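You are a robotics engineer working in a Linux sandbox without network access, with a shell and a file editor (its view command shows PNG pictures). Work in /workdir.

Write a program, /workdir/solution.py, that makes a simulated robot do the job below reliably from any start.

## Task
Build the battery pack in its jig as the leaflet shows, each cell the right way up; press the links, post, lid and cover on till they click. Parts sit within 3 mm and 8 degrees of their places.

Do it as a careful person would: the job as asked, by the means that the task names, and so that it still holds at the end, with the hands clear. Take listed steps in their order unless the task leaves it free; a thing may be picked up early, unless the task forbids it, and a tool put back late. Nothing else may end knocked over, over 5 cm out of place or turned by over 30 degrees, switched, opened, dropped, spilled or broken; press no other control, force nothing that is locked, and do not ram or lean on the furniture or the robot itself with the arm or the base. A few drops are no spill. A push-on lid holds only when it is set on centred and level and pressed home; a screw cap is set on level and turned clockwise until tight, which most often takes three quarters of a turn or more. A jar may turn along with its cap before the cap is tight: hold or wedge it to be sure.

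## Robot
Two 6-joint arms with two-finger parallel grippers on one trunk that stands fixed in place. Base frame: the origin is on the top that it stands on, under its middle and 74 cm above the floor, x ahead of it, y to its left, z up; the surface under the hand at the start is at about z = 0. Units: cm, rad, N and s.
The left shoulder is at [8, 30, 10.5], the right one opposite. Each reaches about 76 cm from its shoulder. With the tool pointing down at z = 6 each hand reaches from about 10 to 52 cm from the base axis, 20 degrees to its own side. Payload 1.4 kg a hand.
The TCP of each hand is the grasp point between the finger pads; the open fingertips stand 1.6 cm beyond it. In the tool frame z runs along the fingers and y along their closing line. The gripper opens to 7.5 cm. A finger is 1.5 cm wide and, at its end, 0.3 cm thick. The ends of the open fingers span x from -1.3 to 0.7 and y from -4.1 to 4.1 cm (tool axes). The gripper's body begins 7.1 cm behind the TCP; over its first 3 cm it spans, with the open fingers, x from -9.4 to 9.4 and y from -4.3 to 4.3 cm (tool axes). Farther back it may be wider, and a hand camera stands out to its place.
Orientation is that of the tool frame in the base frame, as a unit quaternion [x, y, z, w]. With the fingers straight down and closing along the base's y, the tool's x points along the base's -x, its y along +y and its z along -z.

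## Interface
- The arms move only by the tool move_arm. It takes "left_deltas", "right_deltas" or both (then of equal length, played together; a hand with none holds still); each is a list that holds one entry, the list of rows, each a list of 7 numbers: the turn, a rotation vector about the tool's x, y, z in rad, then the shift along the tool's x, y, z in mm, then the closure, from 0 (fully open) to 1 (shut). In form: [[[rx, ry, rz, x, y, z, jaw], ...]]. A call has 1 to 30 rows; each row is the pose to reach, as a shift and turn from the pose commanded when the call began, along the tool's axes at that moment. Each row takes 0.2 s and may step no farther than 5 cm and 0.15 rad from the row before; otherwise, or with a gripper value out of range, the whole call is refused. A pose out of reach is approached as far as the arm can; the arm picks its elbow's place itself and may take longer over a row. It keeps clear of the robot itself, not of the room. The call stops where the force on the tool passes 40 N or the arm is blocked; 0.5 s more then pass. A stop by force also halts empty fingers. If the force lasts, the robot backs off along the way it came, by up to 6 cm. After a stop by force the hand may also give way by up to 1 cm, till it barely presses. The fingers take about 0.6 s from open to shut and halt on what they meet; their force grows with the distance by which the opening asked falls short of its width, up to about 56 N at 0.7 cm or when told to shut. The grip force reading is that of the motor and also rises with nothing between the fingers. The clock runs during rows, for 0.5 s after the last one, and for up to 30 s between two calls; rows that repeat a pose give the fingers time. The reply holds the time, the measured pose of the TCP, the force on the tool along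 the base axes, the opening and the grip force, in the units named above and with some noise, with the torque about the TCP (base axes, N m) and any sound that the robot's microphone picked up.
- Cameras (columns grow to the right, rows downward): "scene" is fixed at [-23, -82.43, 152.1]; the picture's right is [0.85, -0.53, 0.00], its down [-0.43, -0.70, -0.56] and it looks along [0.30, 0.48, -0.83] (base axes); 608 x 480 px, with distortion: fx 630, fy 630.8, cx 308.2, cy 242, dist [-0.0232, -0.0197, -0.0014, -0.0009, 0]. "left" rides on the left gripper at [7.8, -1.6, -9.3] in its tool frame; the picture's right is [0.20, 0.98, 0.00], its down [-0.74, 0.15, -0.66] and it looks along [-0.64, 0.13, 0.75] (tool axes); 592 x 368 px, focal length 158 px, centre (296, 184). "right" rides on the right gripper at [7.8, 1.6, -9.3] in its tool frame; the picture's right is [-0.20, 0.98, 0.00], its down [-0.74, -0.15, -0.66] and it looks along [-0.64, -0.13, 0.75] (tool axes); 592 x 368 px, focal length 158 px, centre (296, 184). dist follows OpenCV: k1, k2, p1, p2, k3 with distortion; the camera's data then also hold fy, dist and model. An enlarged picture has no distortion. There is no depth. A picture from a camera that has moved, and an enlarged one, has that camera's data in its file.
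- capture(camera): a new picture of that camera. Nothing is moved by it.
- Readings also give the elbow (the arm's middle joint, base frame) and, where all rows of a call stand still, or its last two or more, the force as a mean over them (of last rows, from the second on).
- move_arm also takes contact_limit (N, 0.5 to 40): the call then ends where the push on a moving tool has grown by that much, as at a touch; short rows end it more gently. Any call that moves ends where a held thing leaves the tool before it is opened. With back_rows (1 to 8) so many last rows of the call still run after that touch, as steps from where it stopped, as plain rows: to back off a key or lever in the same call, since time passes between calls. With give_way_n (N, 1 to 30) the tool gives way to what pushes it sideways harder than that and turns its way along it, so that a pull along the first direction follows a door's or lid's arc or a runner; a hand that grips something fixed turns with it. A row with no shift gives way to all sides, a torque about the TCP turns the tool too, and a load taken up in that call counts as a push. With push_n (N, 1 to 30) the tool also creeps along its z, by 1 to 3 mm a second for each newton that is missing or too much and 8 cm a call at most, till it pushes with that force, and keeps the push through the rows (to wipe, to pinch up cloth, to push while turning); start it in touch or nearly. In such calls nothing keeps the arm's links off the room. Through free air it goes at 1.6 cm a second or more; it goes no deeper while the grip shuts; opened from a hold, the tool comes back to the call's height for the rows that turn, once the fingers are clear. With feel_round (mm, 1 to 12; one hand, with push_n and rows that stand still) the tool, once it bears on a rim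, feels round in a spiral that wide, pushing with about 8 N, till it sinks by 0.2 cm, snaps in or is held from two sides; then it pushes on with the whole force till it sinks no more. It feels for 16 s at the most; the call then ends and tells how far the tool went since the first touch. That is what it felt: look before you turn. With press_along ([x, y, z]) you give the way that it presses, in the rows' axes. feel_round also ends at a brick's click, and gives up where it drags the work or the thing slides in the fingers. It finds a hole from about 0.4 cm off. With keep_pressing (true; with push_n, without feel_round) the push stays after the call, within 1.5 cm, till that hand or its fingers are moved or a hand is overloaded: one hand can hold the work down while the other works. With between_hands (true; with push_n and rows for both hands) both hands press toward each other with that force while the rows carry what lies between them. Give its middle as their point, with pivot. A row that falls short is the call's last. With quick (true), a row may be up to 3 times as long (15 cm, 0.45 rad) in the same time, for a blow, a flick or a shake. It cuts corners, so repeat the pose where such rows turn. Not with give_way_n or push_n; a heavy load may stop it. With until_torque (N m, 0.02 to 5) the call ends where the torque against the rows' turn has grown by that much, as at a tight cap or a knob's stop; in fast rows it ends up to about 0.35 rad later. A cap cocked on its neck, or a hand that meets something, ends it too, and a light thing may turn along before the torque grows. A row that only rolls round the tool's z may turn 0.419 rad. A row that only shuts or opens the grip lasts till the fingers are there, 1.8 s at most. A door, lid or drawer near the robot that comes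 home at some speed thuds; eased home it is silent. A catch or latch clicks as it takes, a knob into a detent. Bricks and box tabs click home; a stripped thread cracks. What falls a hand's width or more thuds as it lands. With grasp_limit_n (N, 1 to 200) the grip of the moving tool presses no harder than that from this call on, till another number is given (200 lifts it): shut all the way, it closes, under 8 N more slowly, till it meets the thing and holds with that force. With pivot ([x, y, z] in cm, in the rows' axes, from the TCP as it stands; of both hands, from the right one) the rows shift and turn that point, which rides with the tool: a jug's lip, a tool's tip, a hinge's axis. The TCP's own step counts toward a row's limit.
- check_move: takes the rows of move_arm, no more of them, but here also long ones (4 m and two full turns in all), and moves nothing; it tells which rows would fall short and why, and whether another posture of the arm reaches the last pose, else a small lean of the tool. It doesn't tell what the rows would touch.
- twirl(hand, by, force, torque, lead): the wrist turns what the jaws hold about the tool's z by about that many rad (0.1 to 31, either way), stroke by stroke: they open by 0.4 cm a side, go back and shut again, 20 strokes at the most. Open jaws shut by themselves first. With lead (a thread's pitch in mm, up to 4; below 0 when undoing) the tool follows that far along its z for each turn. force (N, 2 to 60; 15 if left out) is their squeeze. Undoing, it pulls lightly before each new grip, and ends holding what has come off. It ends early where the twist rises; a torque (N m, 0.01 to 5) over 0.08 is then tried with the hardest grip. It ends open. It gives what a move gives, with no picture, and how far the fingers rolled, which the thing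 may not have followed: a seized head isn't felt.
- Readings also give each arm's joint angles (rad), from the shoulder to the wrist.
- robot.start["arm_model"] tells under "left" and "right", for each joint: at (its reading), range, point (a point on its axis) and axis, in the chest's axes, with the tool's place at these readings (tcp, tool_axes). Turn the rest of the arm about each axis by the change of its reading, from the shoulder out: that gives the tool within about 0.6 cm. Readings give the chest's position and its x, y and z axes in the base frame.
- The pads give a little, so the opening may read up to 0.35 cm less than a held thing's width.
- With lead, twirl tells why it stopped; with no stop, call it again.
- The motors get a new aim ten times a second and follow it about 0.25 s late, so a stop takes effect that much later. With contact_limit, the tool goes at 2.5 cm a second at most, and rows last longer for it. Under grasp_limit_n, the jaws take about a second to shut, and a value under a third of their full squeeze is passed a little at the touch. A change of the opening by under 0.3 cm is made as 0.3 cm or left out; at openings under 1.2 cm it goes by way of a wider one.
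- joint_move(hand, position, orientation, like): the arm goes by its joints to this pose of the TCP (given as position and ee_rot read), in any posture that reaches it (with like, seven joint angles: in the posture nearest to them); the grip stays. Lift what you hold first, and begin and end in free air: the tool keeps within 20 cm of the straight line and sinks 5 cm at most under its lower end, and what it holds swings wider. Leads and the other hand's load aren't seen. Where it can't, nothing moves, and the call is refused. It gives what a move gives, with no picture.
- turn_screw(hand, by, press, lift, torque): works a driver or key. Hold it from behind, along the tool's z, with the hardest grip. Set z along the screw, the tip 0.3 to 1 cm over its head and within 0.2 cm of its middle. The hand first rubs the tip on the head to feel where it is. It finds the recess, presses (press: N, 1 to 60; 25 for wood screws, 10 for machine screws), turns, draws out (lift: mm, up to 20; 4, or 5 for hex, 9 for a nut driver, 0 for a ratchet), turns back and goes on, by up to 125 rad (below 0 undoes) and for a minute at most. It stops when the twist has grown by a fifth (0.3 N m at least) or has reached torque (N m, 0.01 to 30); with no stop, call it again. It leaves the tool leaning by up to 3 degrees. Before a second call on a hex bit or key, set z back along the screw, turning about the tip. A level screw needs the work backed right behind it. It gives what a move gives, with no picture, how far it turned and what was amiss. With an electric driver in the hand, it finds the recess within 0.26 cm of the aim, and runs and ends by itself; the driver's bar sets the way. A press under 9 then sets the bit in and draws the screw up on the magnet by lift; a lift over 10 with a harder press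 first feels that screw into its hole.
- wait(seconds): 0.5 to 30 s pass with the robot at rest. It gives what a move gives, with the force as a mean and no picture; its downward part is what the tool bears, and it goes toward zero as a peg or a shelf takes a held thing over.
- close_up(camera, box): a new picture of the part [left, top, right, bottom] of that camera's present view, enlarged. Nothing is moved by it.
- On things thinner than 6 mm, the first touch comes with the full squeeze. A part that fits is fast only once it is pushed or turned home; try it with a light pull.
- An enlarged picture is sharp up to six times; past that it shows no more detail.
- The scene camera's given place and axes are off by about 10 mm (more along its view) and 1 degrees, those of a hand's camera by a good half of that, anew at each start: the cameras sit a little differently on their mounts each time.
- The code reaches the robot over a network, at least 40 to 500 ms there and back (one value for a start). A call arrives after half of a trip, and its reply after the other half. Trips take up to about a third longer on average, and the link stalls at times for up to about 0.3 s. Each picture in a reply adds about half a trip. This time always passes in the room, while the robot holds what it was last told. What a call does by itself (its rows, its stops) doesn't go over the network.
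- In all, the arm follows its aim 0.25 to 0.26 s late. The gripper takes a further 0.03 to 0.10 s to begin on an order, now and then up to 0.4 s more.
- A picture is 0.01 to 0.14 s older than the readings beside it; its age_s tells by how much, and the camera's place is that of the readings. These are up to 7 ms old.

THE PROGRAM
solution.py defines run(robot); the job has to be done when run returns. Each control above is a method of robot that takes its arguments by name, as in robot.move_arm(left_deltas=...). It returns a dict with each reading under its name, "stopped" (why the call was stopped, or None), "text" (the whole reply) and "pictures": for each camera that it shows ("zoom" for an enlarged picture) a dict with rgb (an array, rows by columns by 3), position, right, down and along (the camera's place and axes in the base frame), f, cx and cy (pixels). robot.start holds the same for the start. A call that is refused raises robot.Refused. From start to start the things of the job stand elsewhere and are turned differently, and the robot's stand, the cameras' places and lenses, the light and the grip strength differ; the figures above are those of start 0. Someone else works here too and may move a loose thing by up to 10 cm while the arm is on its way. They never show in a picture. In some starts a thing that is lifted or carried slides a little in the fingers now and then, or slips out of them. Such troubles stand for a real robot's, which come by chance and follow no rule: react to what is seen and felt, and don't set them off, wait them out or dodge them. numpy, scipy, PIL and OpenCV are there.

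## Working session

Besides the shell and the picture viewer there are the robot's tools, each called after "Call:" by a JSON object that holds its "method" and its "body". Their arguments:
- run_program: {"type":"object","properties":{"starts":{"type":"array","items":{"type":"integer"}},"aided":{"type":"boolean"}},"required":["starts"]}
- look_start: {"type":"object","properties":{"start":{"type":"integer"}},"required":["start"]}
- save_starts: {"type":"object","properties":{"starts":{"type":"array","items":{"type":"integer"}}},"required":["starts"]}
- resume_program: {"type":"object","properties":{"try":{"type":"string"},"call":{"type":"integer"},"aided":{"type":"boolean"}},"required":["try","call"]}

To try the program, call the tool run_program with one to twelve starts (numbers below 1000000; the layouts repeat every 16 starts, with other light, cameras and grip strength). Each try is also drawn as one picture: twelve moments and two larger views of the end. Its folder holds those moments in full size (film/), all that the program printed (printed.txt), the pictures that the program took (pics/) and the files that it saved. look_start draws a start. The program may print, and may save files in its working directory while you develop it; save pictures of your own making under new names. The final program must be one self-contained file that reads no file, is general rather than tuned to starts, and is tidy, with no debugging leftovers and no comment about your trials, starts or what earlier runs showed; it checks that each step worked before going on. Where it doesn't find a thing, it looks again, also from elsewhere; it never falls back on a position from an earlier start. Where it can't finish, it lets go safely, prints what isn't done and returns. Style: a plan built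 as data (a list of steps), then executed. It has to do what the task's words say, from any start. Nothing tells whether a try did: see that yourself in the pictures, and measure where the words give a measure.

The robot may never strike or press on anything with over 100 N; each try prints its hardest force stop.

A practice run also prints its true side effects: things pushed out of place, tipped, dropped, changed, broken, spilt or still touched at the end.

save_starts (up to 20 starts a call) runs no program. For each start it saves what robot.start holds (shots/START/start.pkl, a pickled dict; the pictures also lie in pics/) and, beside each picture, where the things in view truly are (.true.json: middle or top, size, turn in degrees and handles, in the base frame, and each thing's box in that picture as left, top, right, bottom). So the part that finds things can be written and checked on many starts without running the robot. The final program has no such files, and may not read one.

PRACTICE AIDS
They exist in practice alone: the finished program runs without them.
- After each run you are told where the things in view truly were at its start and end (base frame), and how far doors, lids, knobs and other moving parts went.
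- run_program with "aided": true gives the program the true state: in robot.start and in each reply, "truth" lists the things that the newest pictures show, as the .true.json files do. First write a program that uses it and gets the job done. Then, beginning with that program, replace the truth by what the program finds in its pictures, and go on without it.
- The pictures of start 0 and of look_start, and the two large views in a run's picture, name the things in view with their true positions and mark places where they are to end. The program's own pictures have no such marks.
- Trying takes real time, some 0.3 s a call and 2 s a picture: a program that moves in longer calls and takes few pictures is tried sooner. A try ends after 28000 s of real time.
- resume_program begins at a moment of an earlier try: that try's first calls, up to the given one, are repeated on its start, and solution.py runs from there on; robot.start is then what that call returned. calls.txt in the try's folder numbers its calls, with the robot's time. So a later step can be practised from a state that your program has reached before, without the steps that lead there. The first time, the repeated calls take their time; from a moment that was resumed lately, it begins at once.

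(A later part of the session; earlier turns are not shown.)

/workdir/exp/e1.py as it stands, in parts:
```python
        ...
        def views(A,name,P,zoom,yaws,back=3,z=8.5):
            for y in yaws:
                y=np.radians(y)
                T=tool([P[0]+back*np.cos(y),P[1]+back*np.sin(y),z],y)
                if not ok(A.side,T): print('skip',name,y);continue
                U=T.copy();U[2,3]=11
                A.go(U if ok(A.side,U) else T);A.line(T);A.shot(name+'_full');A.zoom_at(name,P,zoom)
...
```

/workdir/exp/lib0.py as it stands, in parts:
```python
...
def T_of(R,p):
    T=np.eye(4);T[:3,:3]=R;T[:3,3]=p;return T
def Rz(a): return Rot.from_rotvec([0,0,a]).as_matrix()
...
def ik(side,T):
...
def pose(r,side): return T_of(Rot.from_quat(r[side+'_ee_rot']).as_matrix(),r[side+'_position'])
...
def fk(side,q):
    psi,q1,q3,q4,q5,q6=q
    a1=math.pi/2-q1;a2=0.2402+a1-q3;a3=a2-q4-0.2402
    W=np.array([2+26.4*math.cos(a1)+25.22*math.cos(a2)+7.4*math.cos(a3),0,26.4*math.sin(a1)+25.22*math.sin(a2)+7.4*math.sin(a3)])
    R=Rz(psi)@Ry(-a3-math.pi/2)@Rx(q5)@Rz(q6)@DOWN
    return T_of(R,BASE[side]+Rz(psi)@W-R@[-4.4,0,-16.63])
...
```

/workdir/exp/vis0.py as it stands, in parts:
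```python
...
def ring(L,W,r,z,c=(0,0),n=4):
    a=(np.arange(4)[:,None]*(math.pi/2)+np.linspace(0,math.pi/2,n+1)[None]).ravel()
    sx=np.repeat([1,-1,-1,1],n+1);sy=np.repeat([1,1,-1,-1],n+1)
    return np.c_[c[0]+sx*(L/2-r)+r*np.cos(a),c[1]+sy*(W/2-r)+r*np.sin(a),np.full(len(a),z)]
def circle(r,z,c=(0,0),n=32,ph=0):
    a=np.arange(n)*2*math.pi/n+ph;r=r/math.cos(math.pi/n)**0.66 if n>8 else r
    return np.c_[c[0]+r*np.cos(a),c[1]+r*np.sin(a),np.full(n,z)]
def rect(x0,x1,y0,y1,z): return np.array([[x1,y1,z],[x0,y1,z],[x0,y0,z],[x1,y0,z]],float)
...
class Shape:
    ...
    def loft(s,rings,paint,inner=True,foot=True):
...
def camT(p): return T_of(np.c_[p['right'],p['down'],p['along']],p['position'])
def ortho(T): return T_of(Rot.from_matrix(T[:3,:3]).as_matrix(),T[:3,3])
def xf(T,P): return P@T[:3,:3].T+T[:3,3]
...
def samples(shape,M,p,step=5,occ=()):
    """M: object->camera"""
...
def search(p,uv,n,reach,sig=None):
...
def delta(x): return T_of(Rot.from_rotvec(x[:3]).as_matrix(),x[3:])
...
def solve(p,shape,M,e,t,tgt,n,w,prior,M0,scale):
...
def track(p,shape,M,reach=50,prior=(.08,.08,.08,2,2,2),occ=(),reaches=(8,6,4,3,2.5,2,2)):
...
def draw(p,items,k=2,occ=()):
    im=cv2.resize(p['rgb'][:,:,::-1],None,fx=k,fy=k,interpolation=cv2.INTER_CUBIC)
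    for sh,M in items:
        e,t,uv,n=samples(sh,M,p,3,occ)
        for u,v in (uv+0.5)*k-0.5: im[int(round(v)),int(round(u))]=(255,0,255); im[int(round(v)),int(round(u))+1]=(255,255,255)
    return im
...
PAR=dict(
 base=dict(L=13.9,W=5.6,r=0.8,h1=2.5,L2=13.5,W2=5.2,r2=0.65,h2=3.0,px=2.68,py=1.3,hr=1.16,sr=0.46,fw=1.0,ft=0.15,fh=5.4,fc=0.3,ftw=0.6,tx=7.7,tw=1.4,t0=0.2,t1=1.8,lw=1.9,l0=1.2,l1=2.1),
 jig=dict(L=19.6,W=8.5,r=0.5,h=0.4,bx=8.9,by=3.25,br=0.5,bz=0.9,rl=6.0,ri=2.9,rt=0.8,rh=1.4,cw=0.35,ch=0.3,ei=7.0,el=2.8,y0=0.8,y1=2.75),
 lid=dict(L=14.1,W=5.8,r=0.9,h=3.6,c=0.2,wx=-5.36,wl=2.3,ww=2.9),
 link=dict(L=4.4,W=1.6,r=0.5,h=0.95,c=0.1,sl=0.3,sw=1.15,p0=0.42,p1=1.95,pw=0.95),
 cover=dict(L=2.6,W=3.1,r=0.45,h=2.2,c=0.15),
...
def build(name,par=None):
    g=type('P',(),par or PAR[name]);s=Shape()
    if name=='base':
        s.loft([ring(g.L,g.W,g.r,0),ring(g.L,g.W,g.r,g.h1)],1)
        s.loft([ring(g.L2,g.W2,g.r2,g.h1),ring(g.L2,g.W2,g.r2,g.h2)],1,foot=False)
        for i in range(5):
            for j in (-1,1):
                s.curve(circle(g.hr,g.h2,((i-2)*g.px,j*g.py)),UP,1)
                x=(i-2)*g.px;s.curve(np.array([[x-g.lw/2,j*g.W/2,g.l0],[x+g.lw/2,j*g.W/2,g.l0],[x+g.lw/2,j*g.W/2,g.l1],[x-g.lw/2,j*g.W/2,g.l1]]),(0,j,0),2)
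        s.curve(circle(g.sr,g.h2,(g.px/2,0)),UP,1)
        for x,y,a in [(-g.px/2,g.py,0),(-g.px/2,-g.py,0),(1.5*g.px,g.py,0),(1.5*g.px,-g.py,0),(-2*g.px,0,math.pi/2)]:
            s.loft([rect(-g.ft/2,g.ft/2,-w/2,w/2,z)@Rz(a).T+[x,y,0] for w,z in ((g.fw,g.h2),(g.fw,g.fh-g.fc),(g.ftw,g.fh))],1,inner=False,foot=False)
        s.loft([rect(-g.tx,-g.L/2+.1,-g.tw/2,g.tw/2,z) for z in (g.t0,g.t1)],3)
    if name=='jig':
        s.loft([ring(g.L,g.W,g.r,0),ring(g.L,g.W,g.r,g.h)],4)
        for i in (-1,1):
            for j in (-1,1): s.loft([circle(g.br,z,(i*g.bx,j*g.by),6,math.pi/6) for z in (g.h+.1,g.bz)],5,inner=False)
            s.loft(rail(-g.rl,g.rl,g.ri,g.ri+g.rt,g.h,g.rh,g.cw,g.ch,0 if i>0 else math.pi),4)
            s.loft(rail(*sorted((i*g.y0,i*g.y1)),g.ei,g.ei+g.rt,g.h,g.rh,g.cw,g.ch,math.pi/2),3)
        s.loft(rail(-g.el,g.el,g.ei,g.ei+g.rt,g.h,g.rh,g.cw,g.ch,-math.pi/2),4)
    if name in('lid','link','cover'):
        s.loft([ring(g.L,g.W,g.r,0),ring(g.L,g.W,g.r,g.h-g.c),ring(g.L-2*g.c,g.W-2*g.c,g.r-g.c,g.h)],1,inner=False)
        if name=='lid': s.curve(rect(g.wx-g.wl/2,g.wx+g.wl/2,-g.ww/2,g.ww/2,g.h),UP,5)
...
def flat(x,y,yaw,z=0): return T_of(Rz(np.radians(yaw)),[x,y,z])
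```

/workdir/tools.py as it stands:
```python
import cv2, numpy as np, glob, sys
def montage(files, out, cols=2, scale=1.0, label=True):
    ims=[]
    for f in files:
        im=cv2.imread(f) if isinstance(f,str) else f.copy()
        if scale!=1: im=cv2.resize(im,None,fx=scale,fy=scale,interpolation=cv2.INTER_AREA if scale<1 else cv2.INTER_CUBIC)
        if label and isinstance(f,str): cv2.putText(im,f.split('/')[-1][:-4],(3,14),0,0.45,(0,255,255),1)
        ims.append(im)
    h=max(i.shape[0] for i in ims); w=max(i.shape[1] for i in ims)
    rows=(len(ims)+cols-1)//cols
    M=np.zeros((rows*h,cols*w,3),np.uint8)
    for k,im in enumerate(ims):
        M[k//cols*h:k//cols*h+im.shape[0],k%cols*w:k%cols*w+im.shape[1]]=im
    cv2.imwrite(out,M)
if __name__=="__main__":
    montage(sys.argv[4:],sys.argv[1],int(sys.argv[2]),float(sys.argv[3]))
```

View /workdir/tmp/a.png

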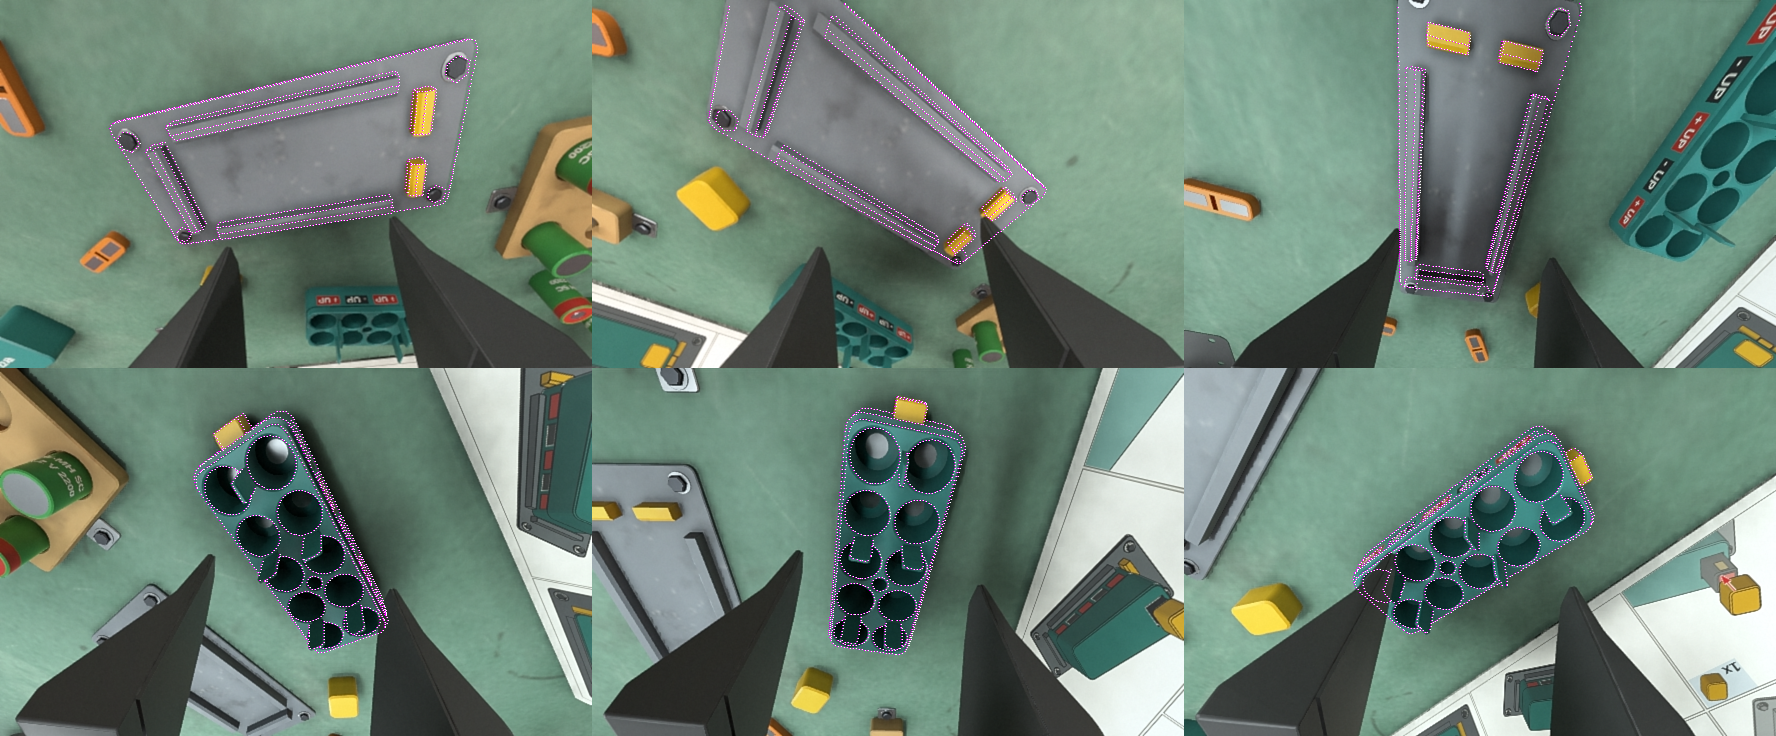

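```bash
cd /workdir; cat > exp/dims.py <<'EOF'
import sys,json,os;sys.path[:0]=['/workdir/exp','/workdir']
from vis0 import *
import tools
np.set_printoptions(precision=2,suppress=True)
def fitdims(name,views,fixed=(),reaches=(5,4,3,3,2.5,2,2,2),bld=build,sd=0.3):
    par=dict(PAR[name]);keys=[k for k in par if k not in fixed];p0=np.array([par[k] for k in keys])
    for rc in reaches:
        sh=bld(name,par);dsh=[]
        for k in keys:
            q=dict(par);q[k]+=1e-4;s2=bld(name,q);dsh.append(((s2.A-sh.A)/1e-4,(s2.B-sh.B)/1e-4))
        dA=np.array([d[0] for d in dsh]);dB=np.array([d[1] for d in dsh])
        nk=len(keys);N=nk+6*len(views);H=np.zeros((N,N));b=np.zeros(N);qs=[]
        H[:nk,:nk]+=np.eye(nk)/sd**2;b[:nk]+=(np.array([par[k] for k in keys])-p0)/sd**2
        for vi,v in enumerate(views):
            p,M=v['p'],v['M'];e,t,uv,n=samples(sh,M,p,3,v.get('occ',()));off,w=search(p,uv,n,rc);r=-off
            P=sh.A[e]+t[:,None]*(sh.B[e]-sh.A[e]);X=xf(M,P)
            g=p['f']/X[:,2:]*np.c_[n,-(n*X[:,:2]).sum(1)/X[:,2]]@M[:3,:3]
            Jp=((dA[:,e]+t[:,None]*(dB[:,e]-dA[:,e]))*g).sum(2).T
            J=np.c_[Jp,np.cross(P,g),g];sc=max(0.8,rc/2.5);W=w/(1+(r/sc)**2)**2/sc**2*0.3
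            ix=np.r_[np.arange(nk),nk+6*vi+np.arange(6)]
            H[np.ix_(ix,ix)]+=J.T@(J*W[:,None]);b[ix]+=J.T@(W*r)
            D=np.linalg.inv(v['M0'])@M;d=np.r_[Rot.from_matrix(D[:3,:3]).as_rotvec(),D[:3,3]];pr=np.array(v['prior'])
            H[ix[nk:],ix[nk:]]+=1/pr**2;b[ix[nk:]]+=d/pr**2;qs.append((w*(np.abs(r)<1)).mean())
        x=-np.linalg.solve(H,b)
        for k,d in zip(keys,x): par[k]+=d
        for vi,v in enumerate(views): v['M']=v['M']@delta(x[nk+6*vi:nk+6*vi+6])
    s=np.sqrt(np.diag(np.linalg.inv(H)))
    print(name,'q',np.array(qs));print('  ',', '.join('%s=%.3f(%.0f)'%(k,par[k],1000*e) for k,e in zip(keys,s)))
    PAR[name]=par;return par
def view(name,p,T,reach=70,prior=None,bld=build):
    scene=p['rgb'].shape[0]==480
    prior=prior or ((.015,.015,.03,2,2,2) if scene else (.06,.06,.08,2,2,2))
    M0=np.linalg.inv(ortho(camT(p)))@T;M,q=track(p,bld(name),M0,reach,prior)
    return dict(p=p,M=M,M0=M0,prior=prior)
log=pickle.load(open('/workdir/runs/006_start10/log.pkl','rb'))
S={s:{l['tag']:l for l in pickle.load(open(f'/workdir/runs/007_start{s}/log.pkl','rb'))} for s in (2,9,10,12,16)}
def tru(s,n): return [t for t in S[s]['base']['truth'] if t['name']==n]
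def sv(name,s,tag,T):
    p=S[s][tag]['pic']
    # the scene camera's error is shared by its pictures: take it from the base
    pb=S[s]['base']['pic'];t=tru(s,'pack base')[0];Tb=flat(*t['centre'][:2],t['yaw'])@flat(.37,0,0)
    if 'E' not in S[s]: S[s]['E']=Tb@np.linalg.inv(view('base',pb,Tb,110)['M'])
    C=S[s]['E'];p=dict(p,position=C[:3,3],right=C[:3,0],down=C[:3,1],along=C[:3,2])
    return view(name,p,T,40)
def show(name,views,ids,cols=3,k=1,bld=build):
    tools.montage([draw(views[i]['p'],[(bld(name),views[i]['M'])],k) for i in ids],'/workdir/tmp/a.png',cols)
if __name__=='__main__':
    V=[view('base',log[i]['pic'],flat(41.9,9.05,-91)) for i in (67,69,71,73,75)]
    for s in S:
        t=tru(s,'pack base')[0];V.append(sv('base',s,'base',flat(*t['centre'][:2],t['yaw'])@flat(.37,0,0)))
    fitdims('base',V,fixed=('W',))
    V2=[]
    for s in S:
        c=tru(s,'heat sensor')[0]['centre'];V2.append(sv('jig',s,'jig',flat(c[0]-16.7,c[1]+12.3,-81)))
    fitdims('jig',V2,fixed=('L',),reaches=(9,8,7,6,5,4,3,3,2,2))
    V2+=[view('jig',log[i]['pic'],flat(28.5,1.7,-81)) for i in (47,49,51,53,55,57,59,61,63,65)]
    fitdims('jig',V2,fixed=('L',))
    for s,v in zip(S,V2): print(s,(S[s]['E']@v['M'])[:3,3])
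    tools.montage([draw(v['p'],[(build(n),v['M'])],1) for n,v in (('base',V[5]),('base',V[6]),('base',V[9]),('jig',V2[0]),('jig',V2[3]),('jig',V2[7]))],'/workdir/tmp/a.png',3)
EOF
time python3 exp/dims.py
```

```text
base q [0.76 0.8  0.82 0.85 0.9  0.81 0.87 0.84 0.86 0.78]
   L=13.846(11), r=0.927(9), h1=2.288(7), L2=13.400(12), W2=5.181(5), r2=0.676(14), h2=2.790(7), px=2.687(2), py=1.294(2), hr=1.157(1), sr=0.440(4), fw=1.003(6), ft=0.244(5), fh=5.133(17), fc=0.047(22), ftw=0.652(215), tx=7.669(8), tw=1.394(11), t0=0.045(17), t1=1.821(10), lw=2.007(13), l0=1.114(6), l1=1.898(8)
jig q [0.77 0.81 0.91 0.8  0.65]
   W=8.807(9), r=0.508(20), h=0.011(6), bx=8.909(6), by=3.410(6), br=0.474(5), bz=0.490(12), rl=6.009(6), ri=2.895(5), rt=0.765(4), rh=1.083(6), cw=0.161(4), ch=0.606(25), ei=7.044(4), el=2.799(8), y0=0.806(7), y1=2.806(7)
jig q [0.75 0.79 0.91 0.78 0.64 0.38 0.9  0.54 0.3  0.54 0.74 0.49 0.57 0.92
 0.53]
   W=8.800(6), r=0.507(18), h=0.011(6), bx=8.916(5), by=3.409(4), br=0.471(4), bz=0.495(11), rl=6.012(6), ri=2.894(3), rt=0.768(3), rh=1.086(6), cw=0.159(3), ch=0.816(51), ei=7.046(4), el=2.798(7), y0=0.804(6), y1=2.808(6)
2 [28.16 -8.48  0.28]
9 [ 33.03 -33.5    0.68]
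10 [27.85  1.56  0.86]
12 [ 32.61 -33.3    1.2 ]
16 [28.11  1.36  0.54]
real	0m17.687s
user	0m19.872s
sys	0m1.335s
```

View /workdir/tmp/a.png

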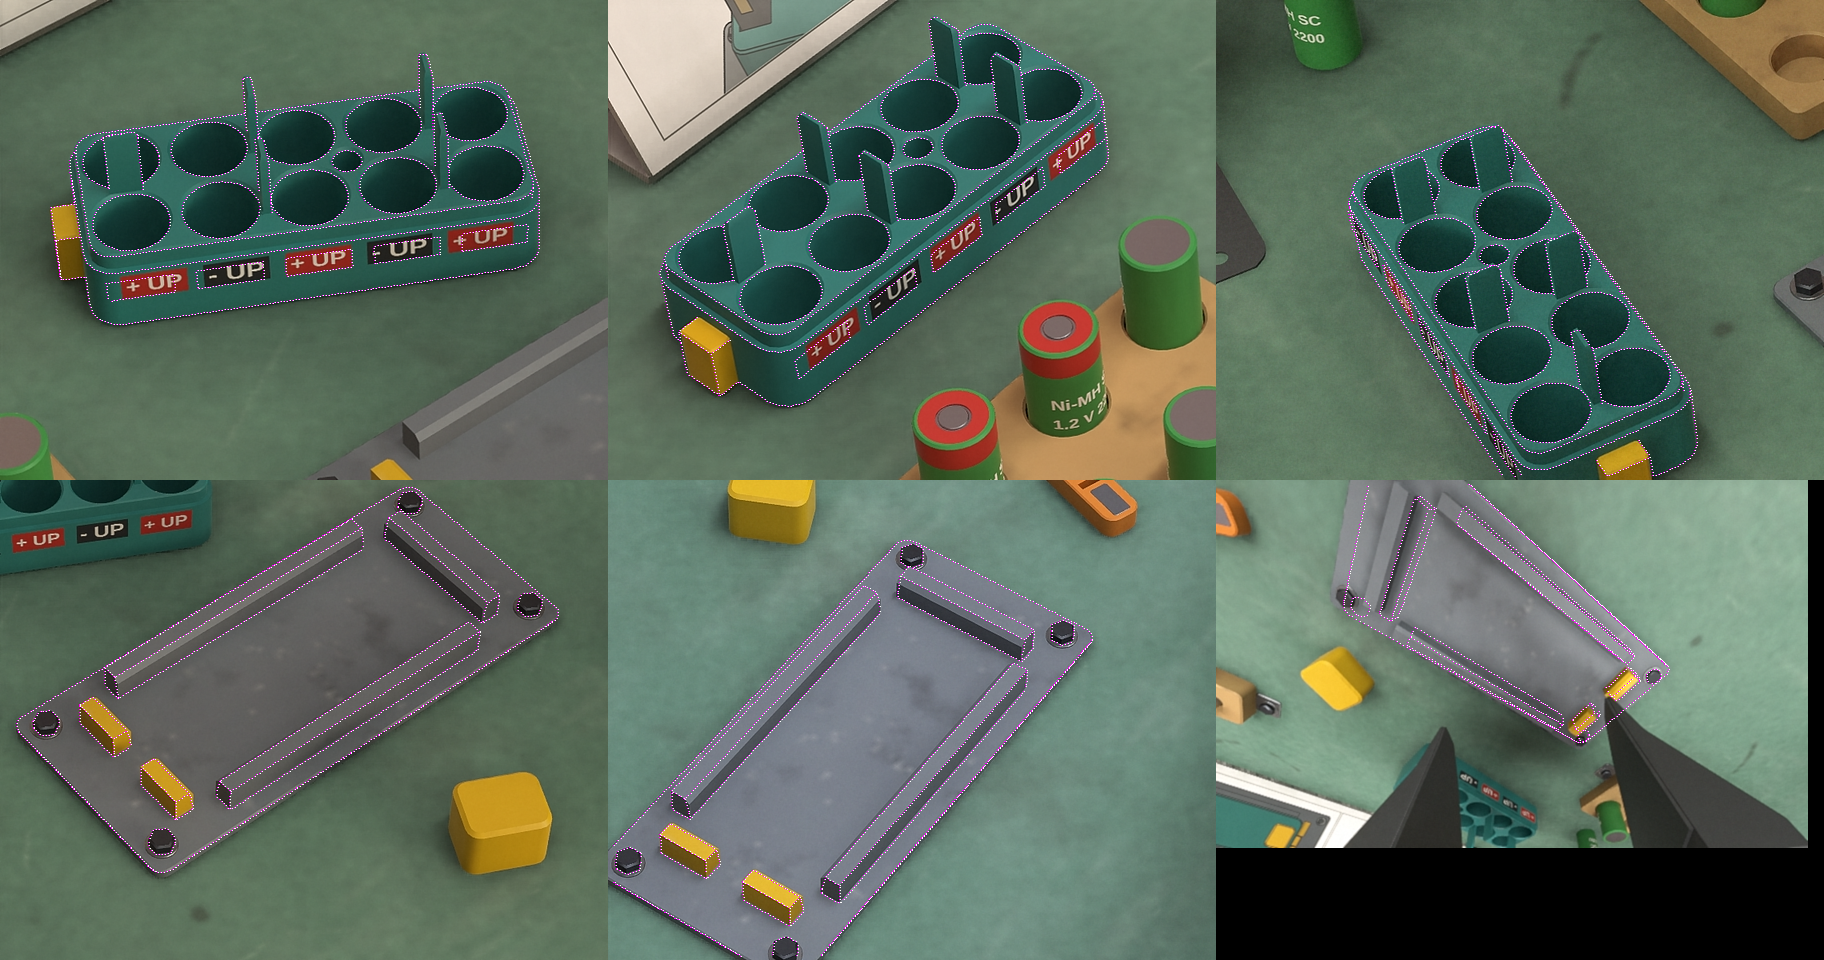

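```bash
cd /workdir; python3 - <<'EOF'
import pickle,cv2,tools
def crop(im,x,y,w,h,k): return cv2.resize(im[y:y+h,x:x+w,::-1],None,fx=k,fy=k,interpolation=cv2.INTER_CUBIC)
L=lambda s,k:pickle.load(open(f'runs/007_start{s}/log.pkl','rb'))[k]['pic']['rgb']
log=pickle.load(open('runs/006_start10/log.pkl','rb'))
ims=[crop(L(9,0),180,100,120,110,4),crop(L(2,0),70,110,120,110,4),crop(L(2,0),380,40,120,110,4),crop(L(2,1),120,270,120,110,4),crop(L(12,1),380,110,120,110,4),crop(log[27]['pic']['rgb'],432,221,160,147,3)]
tools.montage(ims,'tmp/a.png',3,1)
EOF
```

```text
(no output)
```

View /workdir/tmp/a.png

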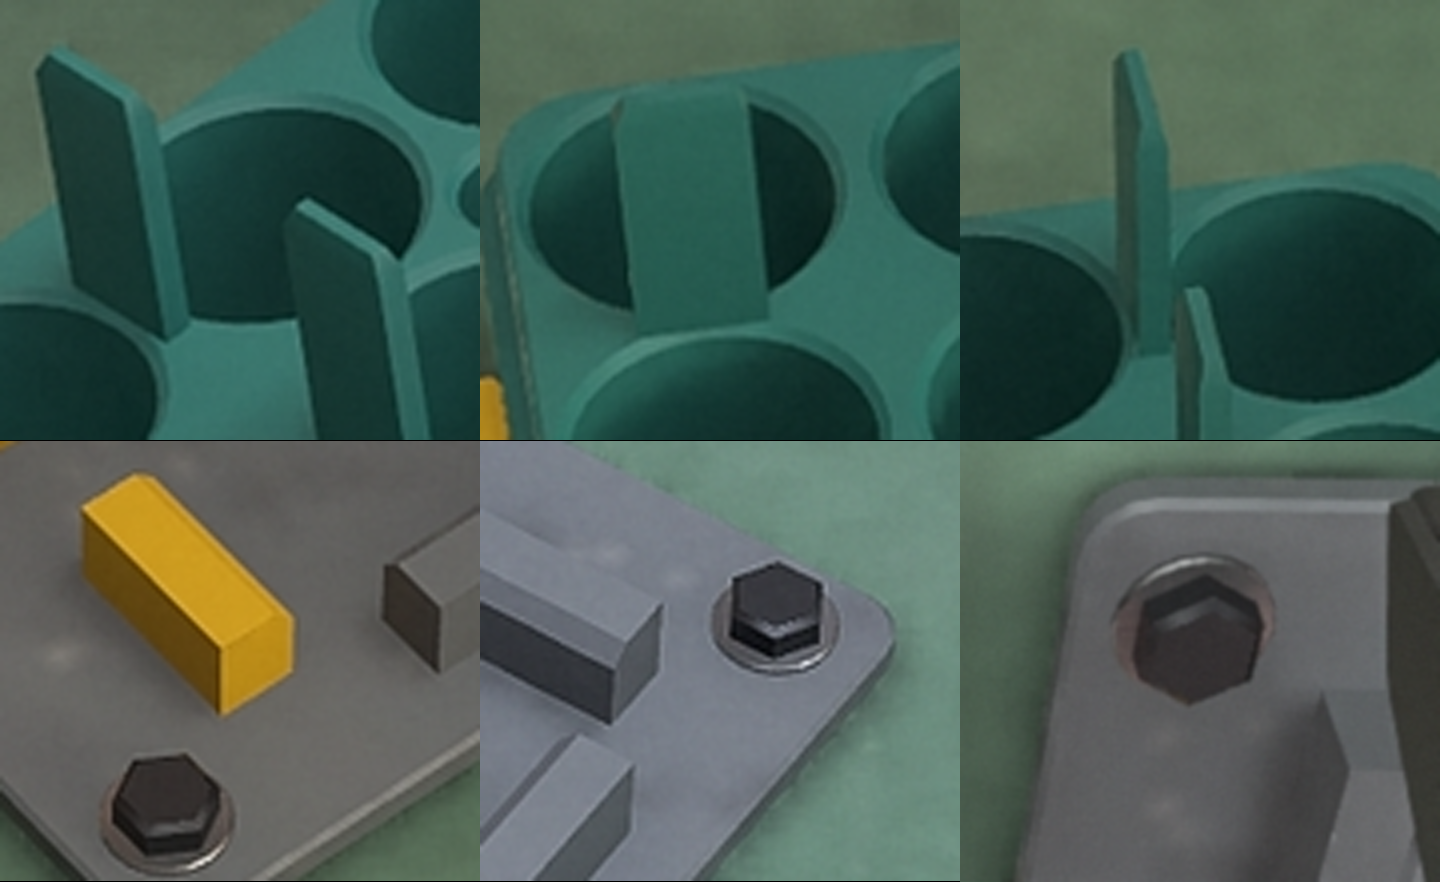

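```bash
cd /workdir; python3 - <<'EOF'
s=open('exp/vis0.py').read()
s=s.replace(""" base=dict(L=13.9,W=5.6,r=0.8,h1=2.5,L2=13.5,W2=5.2,r2=0.65,h2=3.0,px=2.68,py=1.3,hr=1.16,sr=0.46,fw=1.0,ft=0.15,fh=5.4,fc=0.3,ftw=0.6,tx=7.7,tw=1.4,t0=0.2,t1=1.8,lw=1.9,l0=1.2,l1=2.1),
 jig=dict(L=19.6,W=8.5,r=0.5,h=0.4,bx=8.9,by=3.25,br=0.5,bz=0.9,rl=6.0,ri=2.9,rt=0.8,rh=1.4,cw=0.35,ch=0.3,ei=7.0,el=2.8,y0=0.8,y1=2.75),""",
""" base=dict(L=13.95,W=5.6,r=0.9,z0=0.15,h1=2.45,L2=13.5,W2=5.2,r2=0.68,h2=2.95,hz=2.95,px=2.7,py=1.3,hr=1.16,sr=0.44,fw=1.0,ft=0.24,fh=5.4,fc=0.2,fi=0.07,tx=7.7,tw=1.4,t0=0.2,t1=1.97,lw=2.0,lp=2.5,l0=1.26,l1=2.05),
 jig=dict(L=19.6,W=8.6,r=0.5,h=0.3,bx=8.9,by=3.4,br=0.48,bz=0.8,rl=6.0,ri=2.87,rt=0.8,rh=1.3,cw=0.2,ch=0.3,ei=7.04,el=2.8,y0=0.8,y1=2.8),""")
s=s.replace("s.loft([ring(g.L,g.W,g.r,0),ring(g.L,g.W,g.r,g.h1)],1)","s.loft([ring(g.L,g.W,g.r,g.z0),ring(g.L,g.W,g.r,g.h1)],1)")
s=s.replace("circle(g.hr,g.h2,","circle(g.hr,g.hz,").replace("circle(g.sr,g.h2,","circle(g.sr,g.hz,").replace("x=(i-2)*g.px;s.curve","x=(i-2)*g.lp;s.curve")
s=s.replace("[rect(-g.ft/2,g.ft/2,-w/2,w/2,z)@Rz(a).T+[x,y,0] for w,z in ((g.fw,g.h2),(g.fw,g.fh-g.fc),(g.ftw,g.fh))]","[rect(-g.ft/2+w,g.ft/2-w,-g.fw/2+w,g.fw/2-w,z)@Rz(a).T+[x,y,0] for w,z in ((0,g.h2),(0,g.fh-g.fc),(g.fi,g.fh))]")
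s=s.replace("s.loft([ring(g.L,g.W,g.r,0),ring(g.L,g.W,g.r,g.h)],4)","s.loft([ring(g.L,g.W,g.r,0.03),ring(g.L,g.W,g.r,g.h-0.04)],4,inner=False)")
open('exp/vis0.py','w').write(s)
EOF
cat > exp/d2.py <<'EOF'
from dims import *
V=[view('base',log[i]['pic'],flat(41.9,9.05,-91)) for i in (67,69,71,73,75)]
for s in S:
    t=tru(s,'pack base')[0];V.append(sv('base',s,'base',flat(*t['centre'][:2],t['yaw'])@flat(.37,0,0)))
fitdims('base',V,fixed=('px','fh'))
V2=[]
for s in S:
    c=tru(s,'heat sensor')[0]['centre'];V2.append(sv('jig',s,'jig',flat(c[0]-17.1,c[1]+12.4,-81)))
fitdims('jig',V2,fixed=('L','h'),reaches=(4,3,3,2,2))
for s,v in zip(S,V2): print(s,(S[s]['E']@v['M'])[:3,3])
def multi(name,p,T,n=12):
    best=None;rng=np.random.default_rng(0);M0=np.linalg.inv(ortho(camT(p)))@T;prior=(.06,.06,.08,2,2,2);sh=build(name)
    for k in range(n):
        M,q=track(p,sh,M0@delta(rng.normal(size=6)*[.04,.04,.02,.4,.4,.3]),70,prior)
        if best is None or q>best[0]: best=(q,M)
        if q>0.85:break
    return dict(p=p,M=best[1],M0=M0,prior=prior)
V2+=[multi('jig',log[i]['pic'],flat(28.1,1.5,-81)) for i in (47,49,51,53,55,57,59,61,63,65)]
fitdims('jig',V2,fixed=('L',),reaches=(3,3,2,2,2))
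for i,v in zip((47,49,51,53,55,57,59,61,63,65),V2[5:]):
    E=flat(28.1,1.5,-81)@np.linalg.inv(v['M'])@np.linalg.inv(ortho(camT(v['p'])));tool_=pose(log[i]['read'],log[i]['side'])
    print(i,log[i]['side'],'rot',np.degrees(Rot.from_matrix(E[:3,:3]).as_rotvec()),'tcp shift',xf(E,tool_[:3,3])-tool_[:3,3],'q',ik(log[i]['side'],tool_))
V3=[]
for s in S:
    c=tru(s,'heat sensor')[0]['centre'];V3.append(sv('block',s,'sens',flat(c[0],c[1],-81)))
fitdims('block',V3,reaches=(12,9,8,6,5,4,3,3,2,2))
V4=[]
for s in S:
    c=tru(s,'heat sensor')[0]['centre'];V4.append(sv('rack',s,'rack',flat(c[0]-16.1,c[1]+37.9,-81)))
fitdims('rack',V4,fixed=('px','py'),reaches=(12,9,8,6,5,4,3,3,2,2))
tools.montage([draw(v['p'],[(build(n),v['M'])],1) for n,v in (('block',V3[0]),('block',V3[3]),('rack',V4[0]),('rack',V4[3]),('jig',V2[3]),('jig',V2[7]))],'/workdir/tmp/a.png',3)
EOF
cd exp; time python3 d2.py
```

```text
base q [0.76 0.8  0.85 0.85 0.9  0.85 0.92 0.82 0.92 0.84]
   L=13.908(7), W=5.613(5), r=0.926(10), z0=0.134(18), h1=2.427(18), L2=13.504(8), W2=5.216(5), r2=0.709(13), h2=2.964(18), hz=2.932(17), py=1.299(1), hr=1.163(1), sr=0.442(4), fw=1.004(6), ft=0.250(5), fc=0.239(34), fi=0.047(9), tx=7.703(5), tw=1.396(11), t0=0.181(24), t1=1.966(19), lw=2.002(8), lp=2.484(3), l0=1.252(18), l1=2.035(19)
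jig q [0.75 0.81 0.92 0.83 0.65]
   W=8.716(10), r=0.418(27), bx=8.950(5), by=3.426(5), br=0.490(4), bz=0.668(10), rl=6.041(5), ri=2.865(4), rt=0.821(2), rh=1.286(4), cw=0.206(3), ch=0.207(5), ei=7.032(3), el=2.826(7), y0=0.804(6), y1=2.824(6)
2 [28.46 -8.63 -0.4 ]
9 [ 33.69 -34.02  -0.5 ]
10 [28.18  1.59 -0.39]
12 [ 33.54 -33.93  -0.66]
16 [28.44  2.07 -0.51]
jig q [0.76 0.85 0.92 0.84 0.64 0.79 0.88 0.78 0.6  0.76 0.74 0.76 0.78 0.9
 0.84]
   W=8.779(5), r=0.482(19), h=0.175(8), bx=8.936(4), by=3.419(4), br=0.480(3), bz=0.571(10), rl=6.027(4), ri=2.863(2), rt=0.813(2), rh=1.177(7), cw=0.201(2), ch=0.209(4), ei=7.023(3), el=2.817(5), y0=0.806(4), y1=2.817(5)
47 right rot [ 0.13 -3.75  1.49] tcp shift [-0.21 -0.32 -0.28] q [ 0.81  0.41  1.48  1.25  0.   -1.68]
49 right rot [ 0.53 -3.52  1.48] tcp shift [ 0.6   0.17 -0.38] q [ 0.86  0.62  1.16  1.36  0.   -0.72]
51 right rot [ 1.06 -3.56  1.49] tcp shift [ 0.67  0.94 -0.34] q [ 0.95  0.68  1.06  1.4   0.   -0.01]
53 right rot [ 0.57 -2.79  1.45] tcp shift [ 0.17  1.77 -0.3 ] q [1.04 0.64 1.16 1.36 0.   0.68]
55 right rot [ 0.85 -2.95  1.44] tcp shift [-0.59  1.89 -0.14] q [1.1  0.48 1.39 1.28 0.   1.41]
57 left rot [ 3.71 -0.45 -1.71] tcp shift [ 0.58  0.37 -0.14] q [-1.05  0.34  1.58  1.22 -0.   -1.56]
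59 left rot [ 3.58 -0.62 -1.91] tcp shift [ 0.64  0.29 -0.  ] q [-0.98  0.54  1.27  1.32 -0.   -0.44]
61 left rot [ 3.56 -0.53 -1.9 ] tcp shift [ 0.61  0.41 -0.04] q [-0.87  0.57  1.25  1.32 -0.    0.24]
63 left rot [ 3.67 -0.22 -1.89] tcp shift [ 0.5   0.58 -0.14] q [-0.79  0.48  1.4   1.28 -0.    0.94]
65 left rot [ 3.52  0.04 -1.95] tcp shift [ 0.28  0.7  -0.21] q [-0.76  0.31  1.62  1.21 -0.    1.7 ]
block q [0.82 0.87 0.93 0.85 0.02]
   L=3.208(25), r=0.411(17), h=1.396(15), bx=2.503(20), br=0.475(7), bz=0.504(15), hr=0.463(9), tl=3.161(26), tw=1.764(20), th=-0.002(16)
rack q [0.79 0.81 0.75 0.85 0.76]
   L=20.803(11), W=9.191(8), r=0.425(20), h=1.202(7), hr=1.194(2)
real	0m40.208s
user	0m41.751s
sys	0m1.559s
```

View /workdir/tmp/a.png

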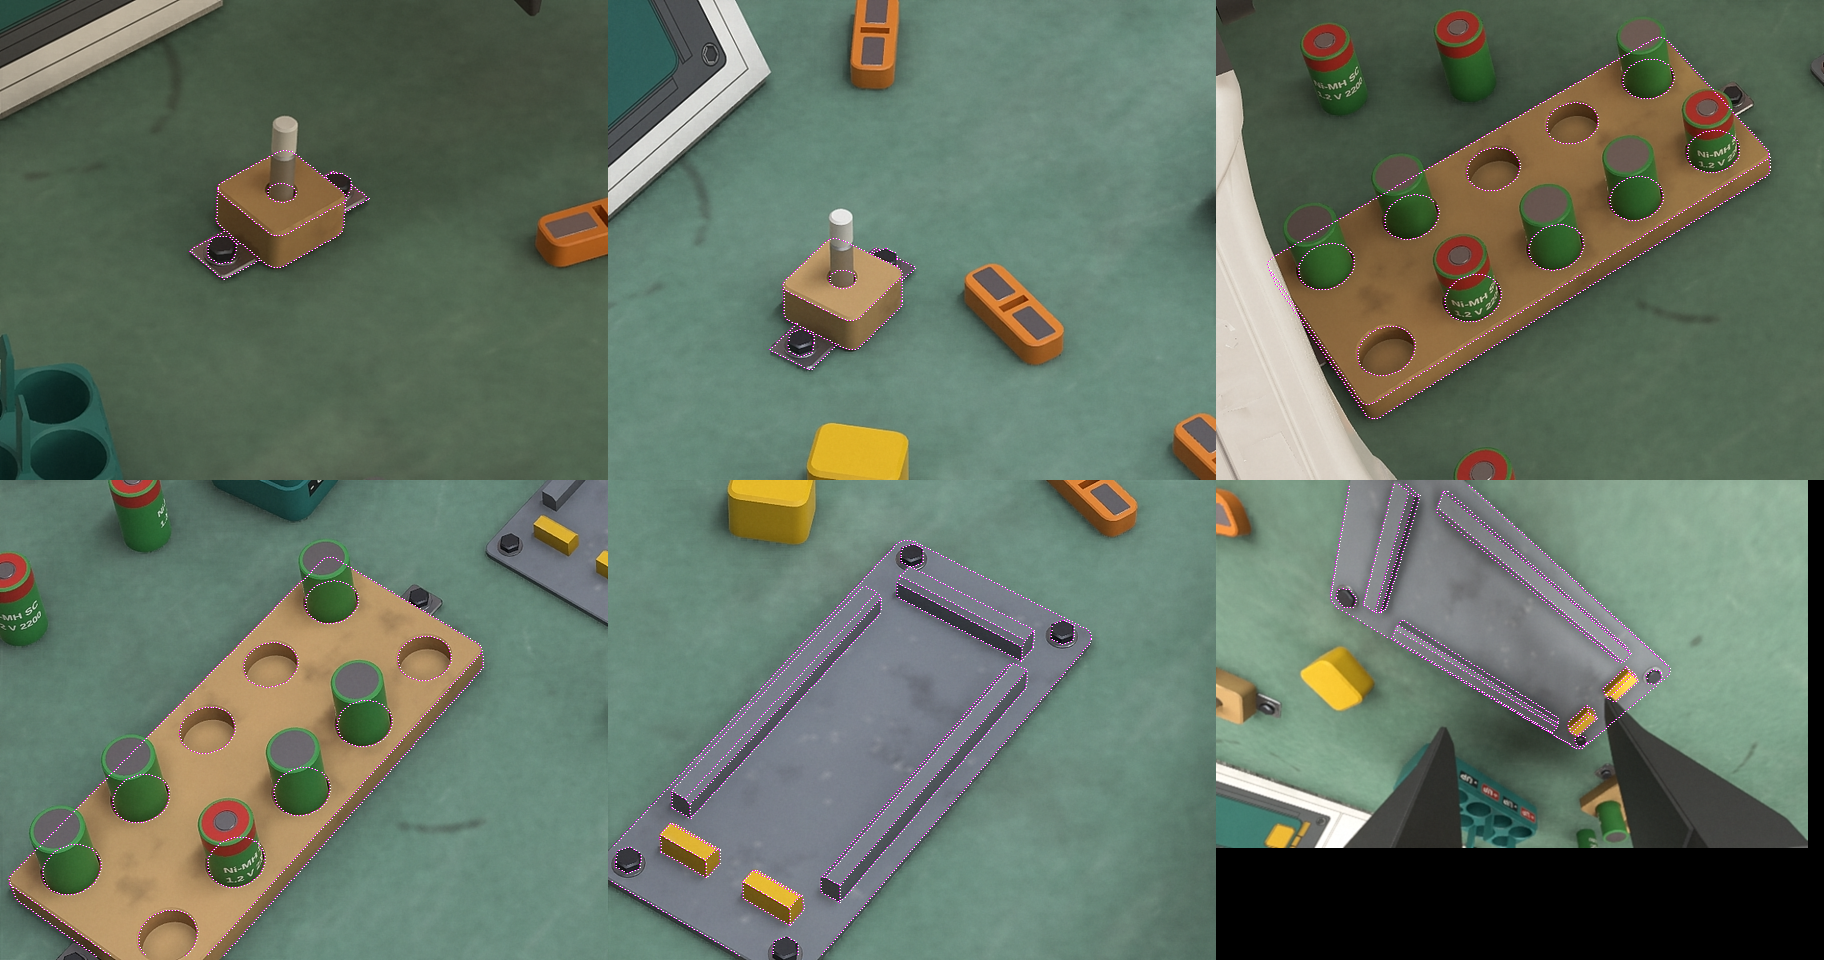

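```bash
cd /workdir; python3 - <<'EOF'
s=open('exp/vis0.py').read()
import re
s=re.sub(r" base=dict\(.*\n"," base=dict(L=13.9,W=5.6,r=0.92,z0=0.16,h1=2.47,L2=13.5,W2=5.2,r2=0.7,h2=3.0,hz=2.96,px=2.7,py=1.3,hr=1.162,sr=0.442,fw=1.0,ft=0.25,fh=5.4,fc=0.2,fi=0.05,tx=7.7,tw=1.4,t0=0.2,t1=2.0,lw=2.0,lp=2.484,l0=1.28,l1=2.07),\n",s)
s=re.sub(r" jig=dict\(.*\n"," jig=dict(L=19.55,W=8.77,r=0.48,h=0.2,bx=8.9,by=3.41,br=0.48,bz=0.6,rl=6.0,ri=2.855,rt=0.81,rh=1.2,cw=0.2,ch=0.2,ei=7.0,el=2.8,y0=0.8,y1=2.8),\n",s)
s=re.sub(r" rack=dict\(.*\n"," rack=dict(L=20.8,W=9.2,r=0.42,h=1.25,px=4.2,py=2.4,hr=1.195))\n",s)
s=re.sub(r" block=dict\(.*\n"," block=dict(L=3.2,r=0.4,h=1.55,bx=2.5,br=0.48,bz=0.65,hr=0.46,tl=3.2,tw=1.76,th=0.2),\n",s)
open('exp/vis0.py','w').write(s)
EOF
cat >> exp/dims.py <<'EOF'
def multi(name,p,T,n=12,reach=70,C=None,prior=(.06,.06,.08,2,2,2),sd=[.04,.04,.02,.4,.4,.3],good=0.85):
    best=None;rng=np.random.default_rng(0);M0=np.linalg.inv(ortho(camT(p)) if C is None else C)@T;sh=build(name)
    for k in range(n):
        M,q=track(p,sh,M0@delta(rng.normal(size=6)*sd*(k>0)),reach,prior)
        if best is None or q>best[0]: best=(q,M)
        if q>good:break
    return dict(p=p,M=best[1],M0=M0,prior=prior,q=best[0])
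EOF
cat > exp/d3.py <<'EOF'
from dims import *
from scipy.optimize import least_squares
obs=[]
TT=dict(jig=flat(28.3,1.7,-81),base=flat(41.9,9.4,-91)@flat(.375,0,0),rack=flat(29.1,27.0,-81))
V=[]
for name,ids in (('jig',(47,49,51,53,55,57,59,61,63,65)),('base',(67,69,71,73,75)),('rack',(77,79,81,83,85))):
    for i in ids:
        v=multi(name,log[i]['pic'],TT[name],good=0.75);obs.append((i,name,v['M']));print(i,name,'%.2f'%v['q'],end='; ')
        if name=='rack':V.append(v)
fitdims('rack',V,fixed=('px',),reaches=(4,3,2,2))
obs=obs[:-5]+[(i,'rack',v['M']) for i,v in zip((77,79,81,83,85),V)]
pickle.dump(obs,open('/workdir/tmp/obs10.pkl','wb'))
EOF
cat > exp/d4.py <<'EOF'
from dims import *
from scipy.optimize import least_squares
obs=pickle.load(open('/workdir/tmp/obs10.pkl','rb'))
TT=dict(jig=flat(28.3,1.7,-81),base=flat(41.9,9.4,-91)@flat(.375,0,0),rack=flat(29.1,27.0,-81))
def mount(side):
    sg=-1 if side=='left' else 1
    return ortho(T_of(np.array([[-0.203*sg,0.979,0],[-0.738,-0.152*sg,-0.657],[-0.643,-0.133*sg,0.754]]).T,[7.75,1.6*sg,-9.27]))
def true_cam(p,side,x):
    C=ortho(camT(p));q=ik(side,C@np.linalg.inv(mount(side)))
    return fk(side,q+x[:6])@delta(x[6:12])@mount(side)
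def res(x,show=False):
    out=[]
    for i,name,M in obs:
        side=log[i]['side'];xs=x[:12] if side=='left' else x[12:24]
        T=TT[name]@(flat(x[24],x[25],0,x[26]) if name=='jig' else np.eye(4))
        D=np.linalg.inv(T)@true_cam(log[i]['pic'],side,xs)@M
        r=np.r_[np.degrees(Rot.from_matrix(D[:3,:3]).as_rotvec()),D[:3,3]*10];out.append(r/[.3,.3,.3,1,1,1])
        if show: print(i,side,name,r)
    return np.r_[np.concatenate(out),x[:24]/np.tile(np.r_[[.05]*6,[.01]*3,[.6]*3],2)]
if __name__=='__main__':
    s=least_squares(res,np.zeros(27),loss='soft_l1');res(s.x,True)
    for k in (0,12): print('dq',np.degrees(s.x[k:k+6]),'cam',np.degrees(s.x[k+6:k+9]),s.x[k+9:k+12])
    print(s.x[24:]);np.save('/workdir/tmp/cal10.npy',s.x)
EOF
cd exp; time python3 d3.py; python3 d4.py
```

```text
47 jig 0.79; 49 jig 0.87; 51 jig 0.77; 53 jig 0.60; 55 jig 0.76; 57 jig 0.74; 59 jig 0.76; 61 jig 0.78; 63 jig 0.89; 65 jig 0.84; 67 base 0.78; 69 base 0.80; 71 base 0.85; 73 base 0.86; 75 base 0.88; 77 rack 0.55; 79 rack 0.55; 81 rack 0.51; 83 rack 0.54; 85 rack 0.49; rack q [0.58 0.57 0.53 0.56 0.55]
   L=20.835(29), W=9.199(16), r=0.431(68), h=1.026(113), py=2.469(9), hr=1.180(5)
47 right jig [-0.02 -0.1  -0.02  0.12 -0.63 -2.84]
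49 right jig [-0.09 -0.04 -0.01 -0.8   0.12 -0.04]
51 right jig [-0.46 -0.15 -0.03 -1.18  0.08  1.22]
53 right jig [ 0.24  0.32  0.05 -0.01  0.9   1.09]
55 right jig [-0.13 -0.02  0.02  0.97  0.29 -0.37]
57 left jig [ 0.03 -1.4  -0.32  1.66 -2.09  1.68]
59 left jig [-0.12 -0.97 -0.07  0.26 -0.81 -0.66]
61 left jig [-0.69 -0.85 -0.1  -0.4  -0.22 -0.87]
63 left jig [-0.79 -0.92 -0.1  -0.25  0.36 -0.22]
65 left jig [-0.53 -0.94 -0.03  0.09  1.26  0.41]
67 left base [ 1.07 -0.15  0.19  0.46 -0.37 -2.02]
69 left base [ 0.38 -0.14  0.25  0.11 -1.32 -2.14]
71 left base [ 0.39 -0.05  0.29 -0.33 -2.08 -3.18]
73 left base [ 0.35 -0.36  0.29 -0.07 -1.44 -2.71]
75 left base [ 0.49 -0.69  0.22  0.15 -0.44 -2.74]
77 left rack [-9.59  0.1  -0.13 -2.42 -0.44  9.11]
79 left rack [ 0.74  0.38 -0.08 -2.74 -0.53  3.05]
81 left rack [ 0.06  0.42 -0.04 -4.26 -0.15  2.7 ]
83 left rack [-3.73  0.27 -0.05 -6.28 -0.3   5.61]
85 left rack [ 5.99  0.38 -0.09 -6.68  0.64  7.06]
dq [-0.36  1.58 -0.43  0.69  1.64 -1.56] cam [-0.15  0.17  0.06] [-0.24 -0.02 -0.94]
dq [ 2.26 -2.51  0.63 -0.32 -2.5  -0.69] cam [-0.36 -0.17  0.06] [-0.83 -0.72  1.4 ]
[ 0.48 -0.64  0.32]
real	0m27.024s
user	0m25.363s
sys	0m1.663s
```

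```bash
cd /workdir/exp; sed -i 's/px=4.2,py=2.4,/px=4.2,py=2.7,/' vis0.py; python3 d3.py | tail -2; python3 d4.py
```

```text
47 jig 0.79; 49 jig 0.87; 51 jig 0.77; 53 jig 0.60; 55 jig 0.76; 57 jig 0.74; 59 jig 0.76; 61 jig 0.78; 63 jig 0.89; 65 jig 0.84; 67 base 0.78; 69 base 0.80; 71 base 0.85; 73 base 0.86; 75 base 0.88; 77 rack 0.75; 79 rack 0.74; 81 rack 0.72; 83 rack 0.73; 85 rack 0.72; rack q [0.76 0.76 0.72 0.74 0.73]
   L=20.778(25), W=9.202(13), r=0.471(59), h=0.914(98), py=2.700(5), hr=1.216(3)
47 right jig [-0.02 -0.1  -0.02  0.12 -0.63 -2.83]
49 right jig [-0.09 -0.04 -0.01 -0.8   0.12 -0.05]
51 right jig [-0.46 -0.15 -0.03 -1.18  0.08  1.22]
53 right jig [ 0.24  0.32  0.05 -0.01  0.9   1.08]
55 right jig [-0.13 -0.02  0.02  0.97  0.29 -0.36]
57 left jig [ 0.28 -1.45 -0.32  1.71 -2.04  1.61]
59 left jig [-0.15 -1.19 -0.07  0.35 -0.76 -0.53]
61 left jig [-0.69 -1.28 -0.09 -0.35 -0.2  -0.76]
63 left jig [-0.59 -1.5  -0.1  -0.3   0.33 -0.21]
65 left jig [-0.09 -1.52 -0.05  0.01  1.19  0.26]
67 left base [ 1.33 -0.04  0.19  0.44 -0.25 -1.85]
69 left base [ 0.49 -0.17  0.26  0.13 -1.21 -1.89]
71 left base [ 0.51 -0.31  0.3  -0.27 -1.95 -2.88]
73 left base [ 0.65 -0.76  0.3  -0.06 -1.37 -2.41]
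75 left base [ 1.11 -1.04  0.22  0.15 -0.43 -2.55]
77 left rack [-0.09  0.11 -0.15 -2.69 -0.43  4.2 ]
79 left rack [ 0.37  0.15 -0.05 -3.19 -0.62  3.04]
81 left rack [-0.11  0.09 -0.04 -4.46 -0.36  2.84]
83 left rack [-0.23  0.17 -0.06 -5.98 -0.07  3.07]
85 left rack [-1.19  0.49 -0.1  -6.96  0.65  3.36]
dq [-0.42  0.99 -0.26  0.68  1.73 -1.5 ] cam [0.15 0.29 0.05] [-0.26  0.03 -0.63]
dq [ 2.26 -2.49  0.64 -0.34 -2.5  -0.7 ] cam [-0.36 -0.17  0.06] [-0.83 -0.72  1.42]
[ 0.47 -0.63  0.29]
```

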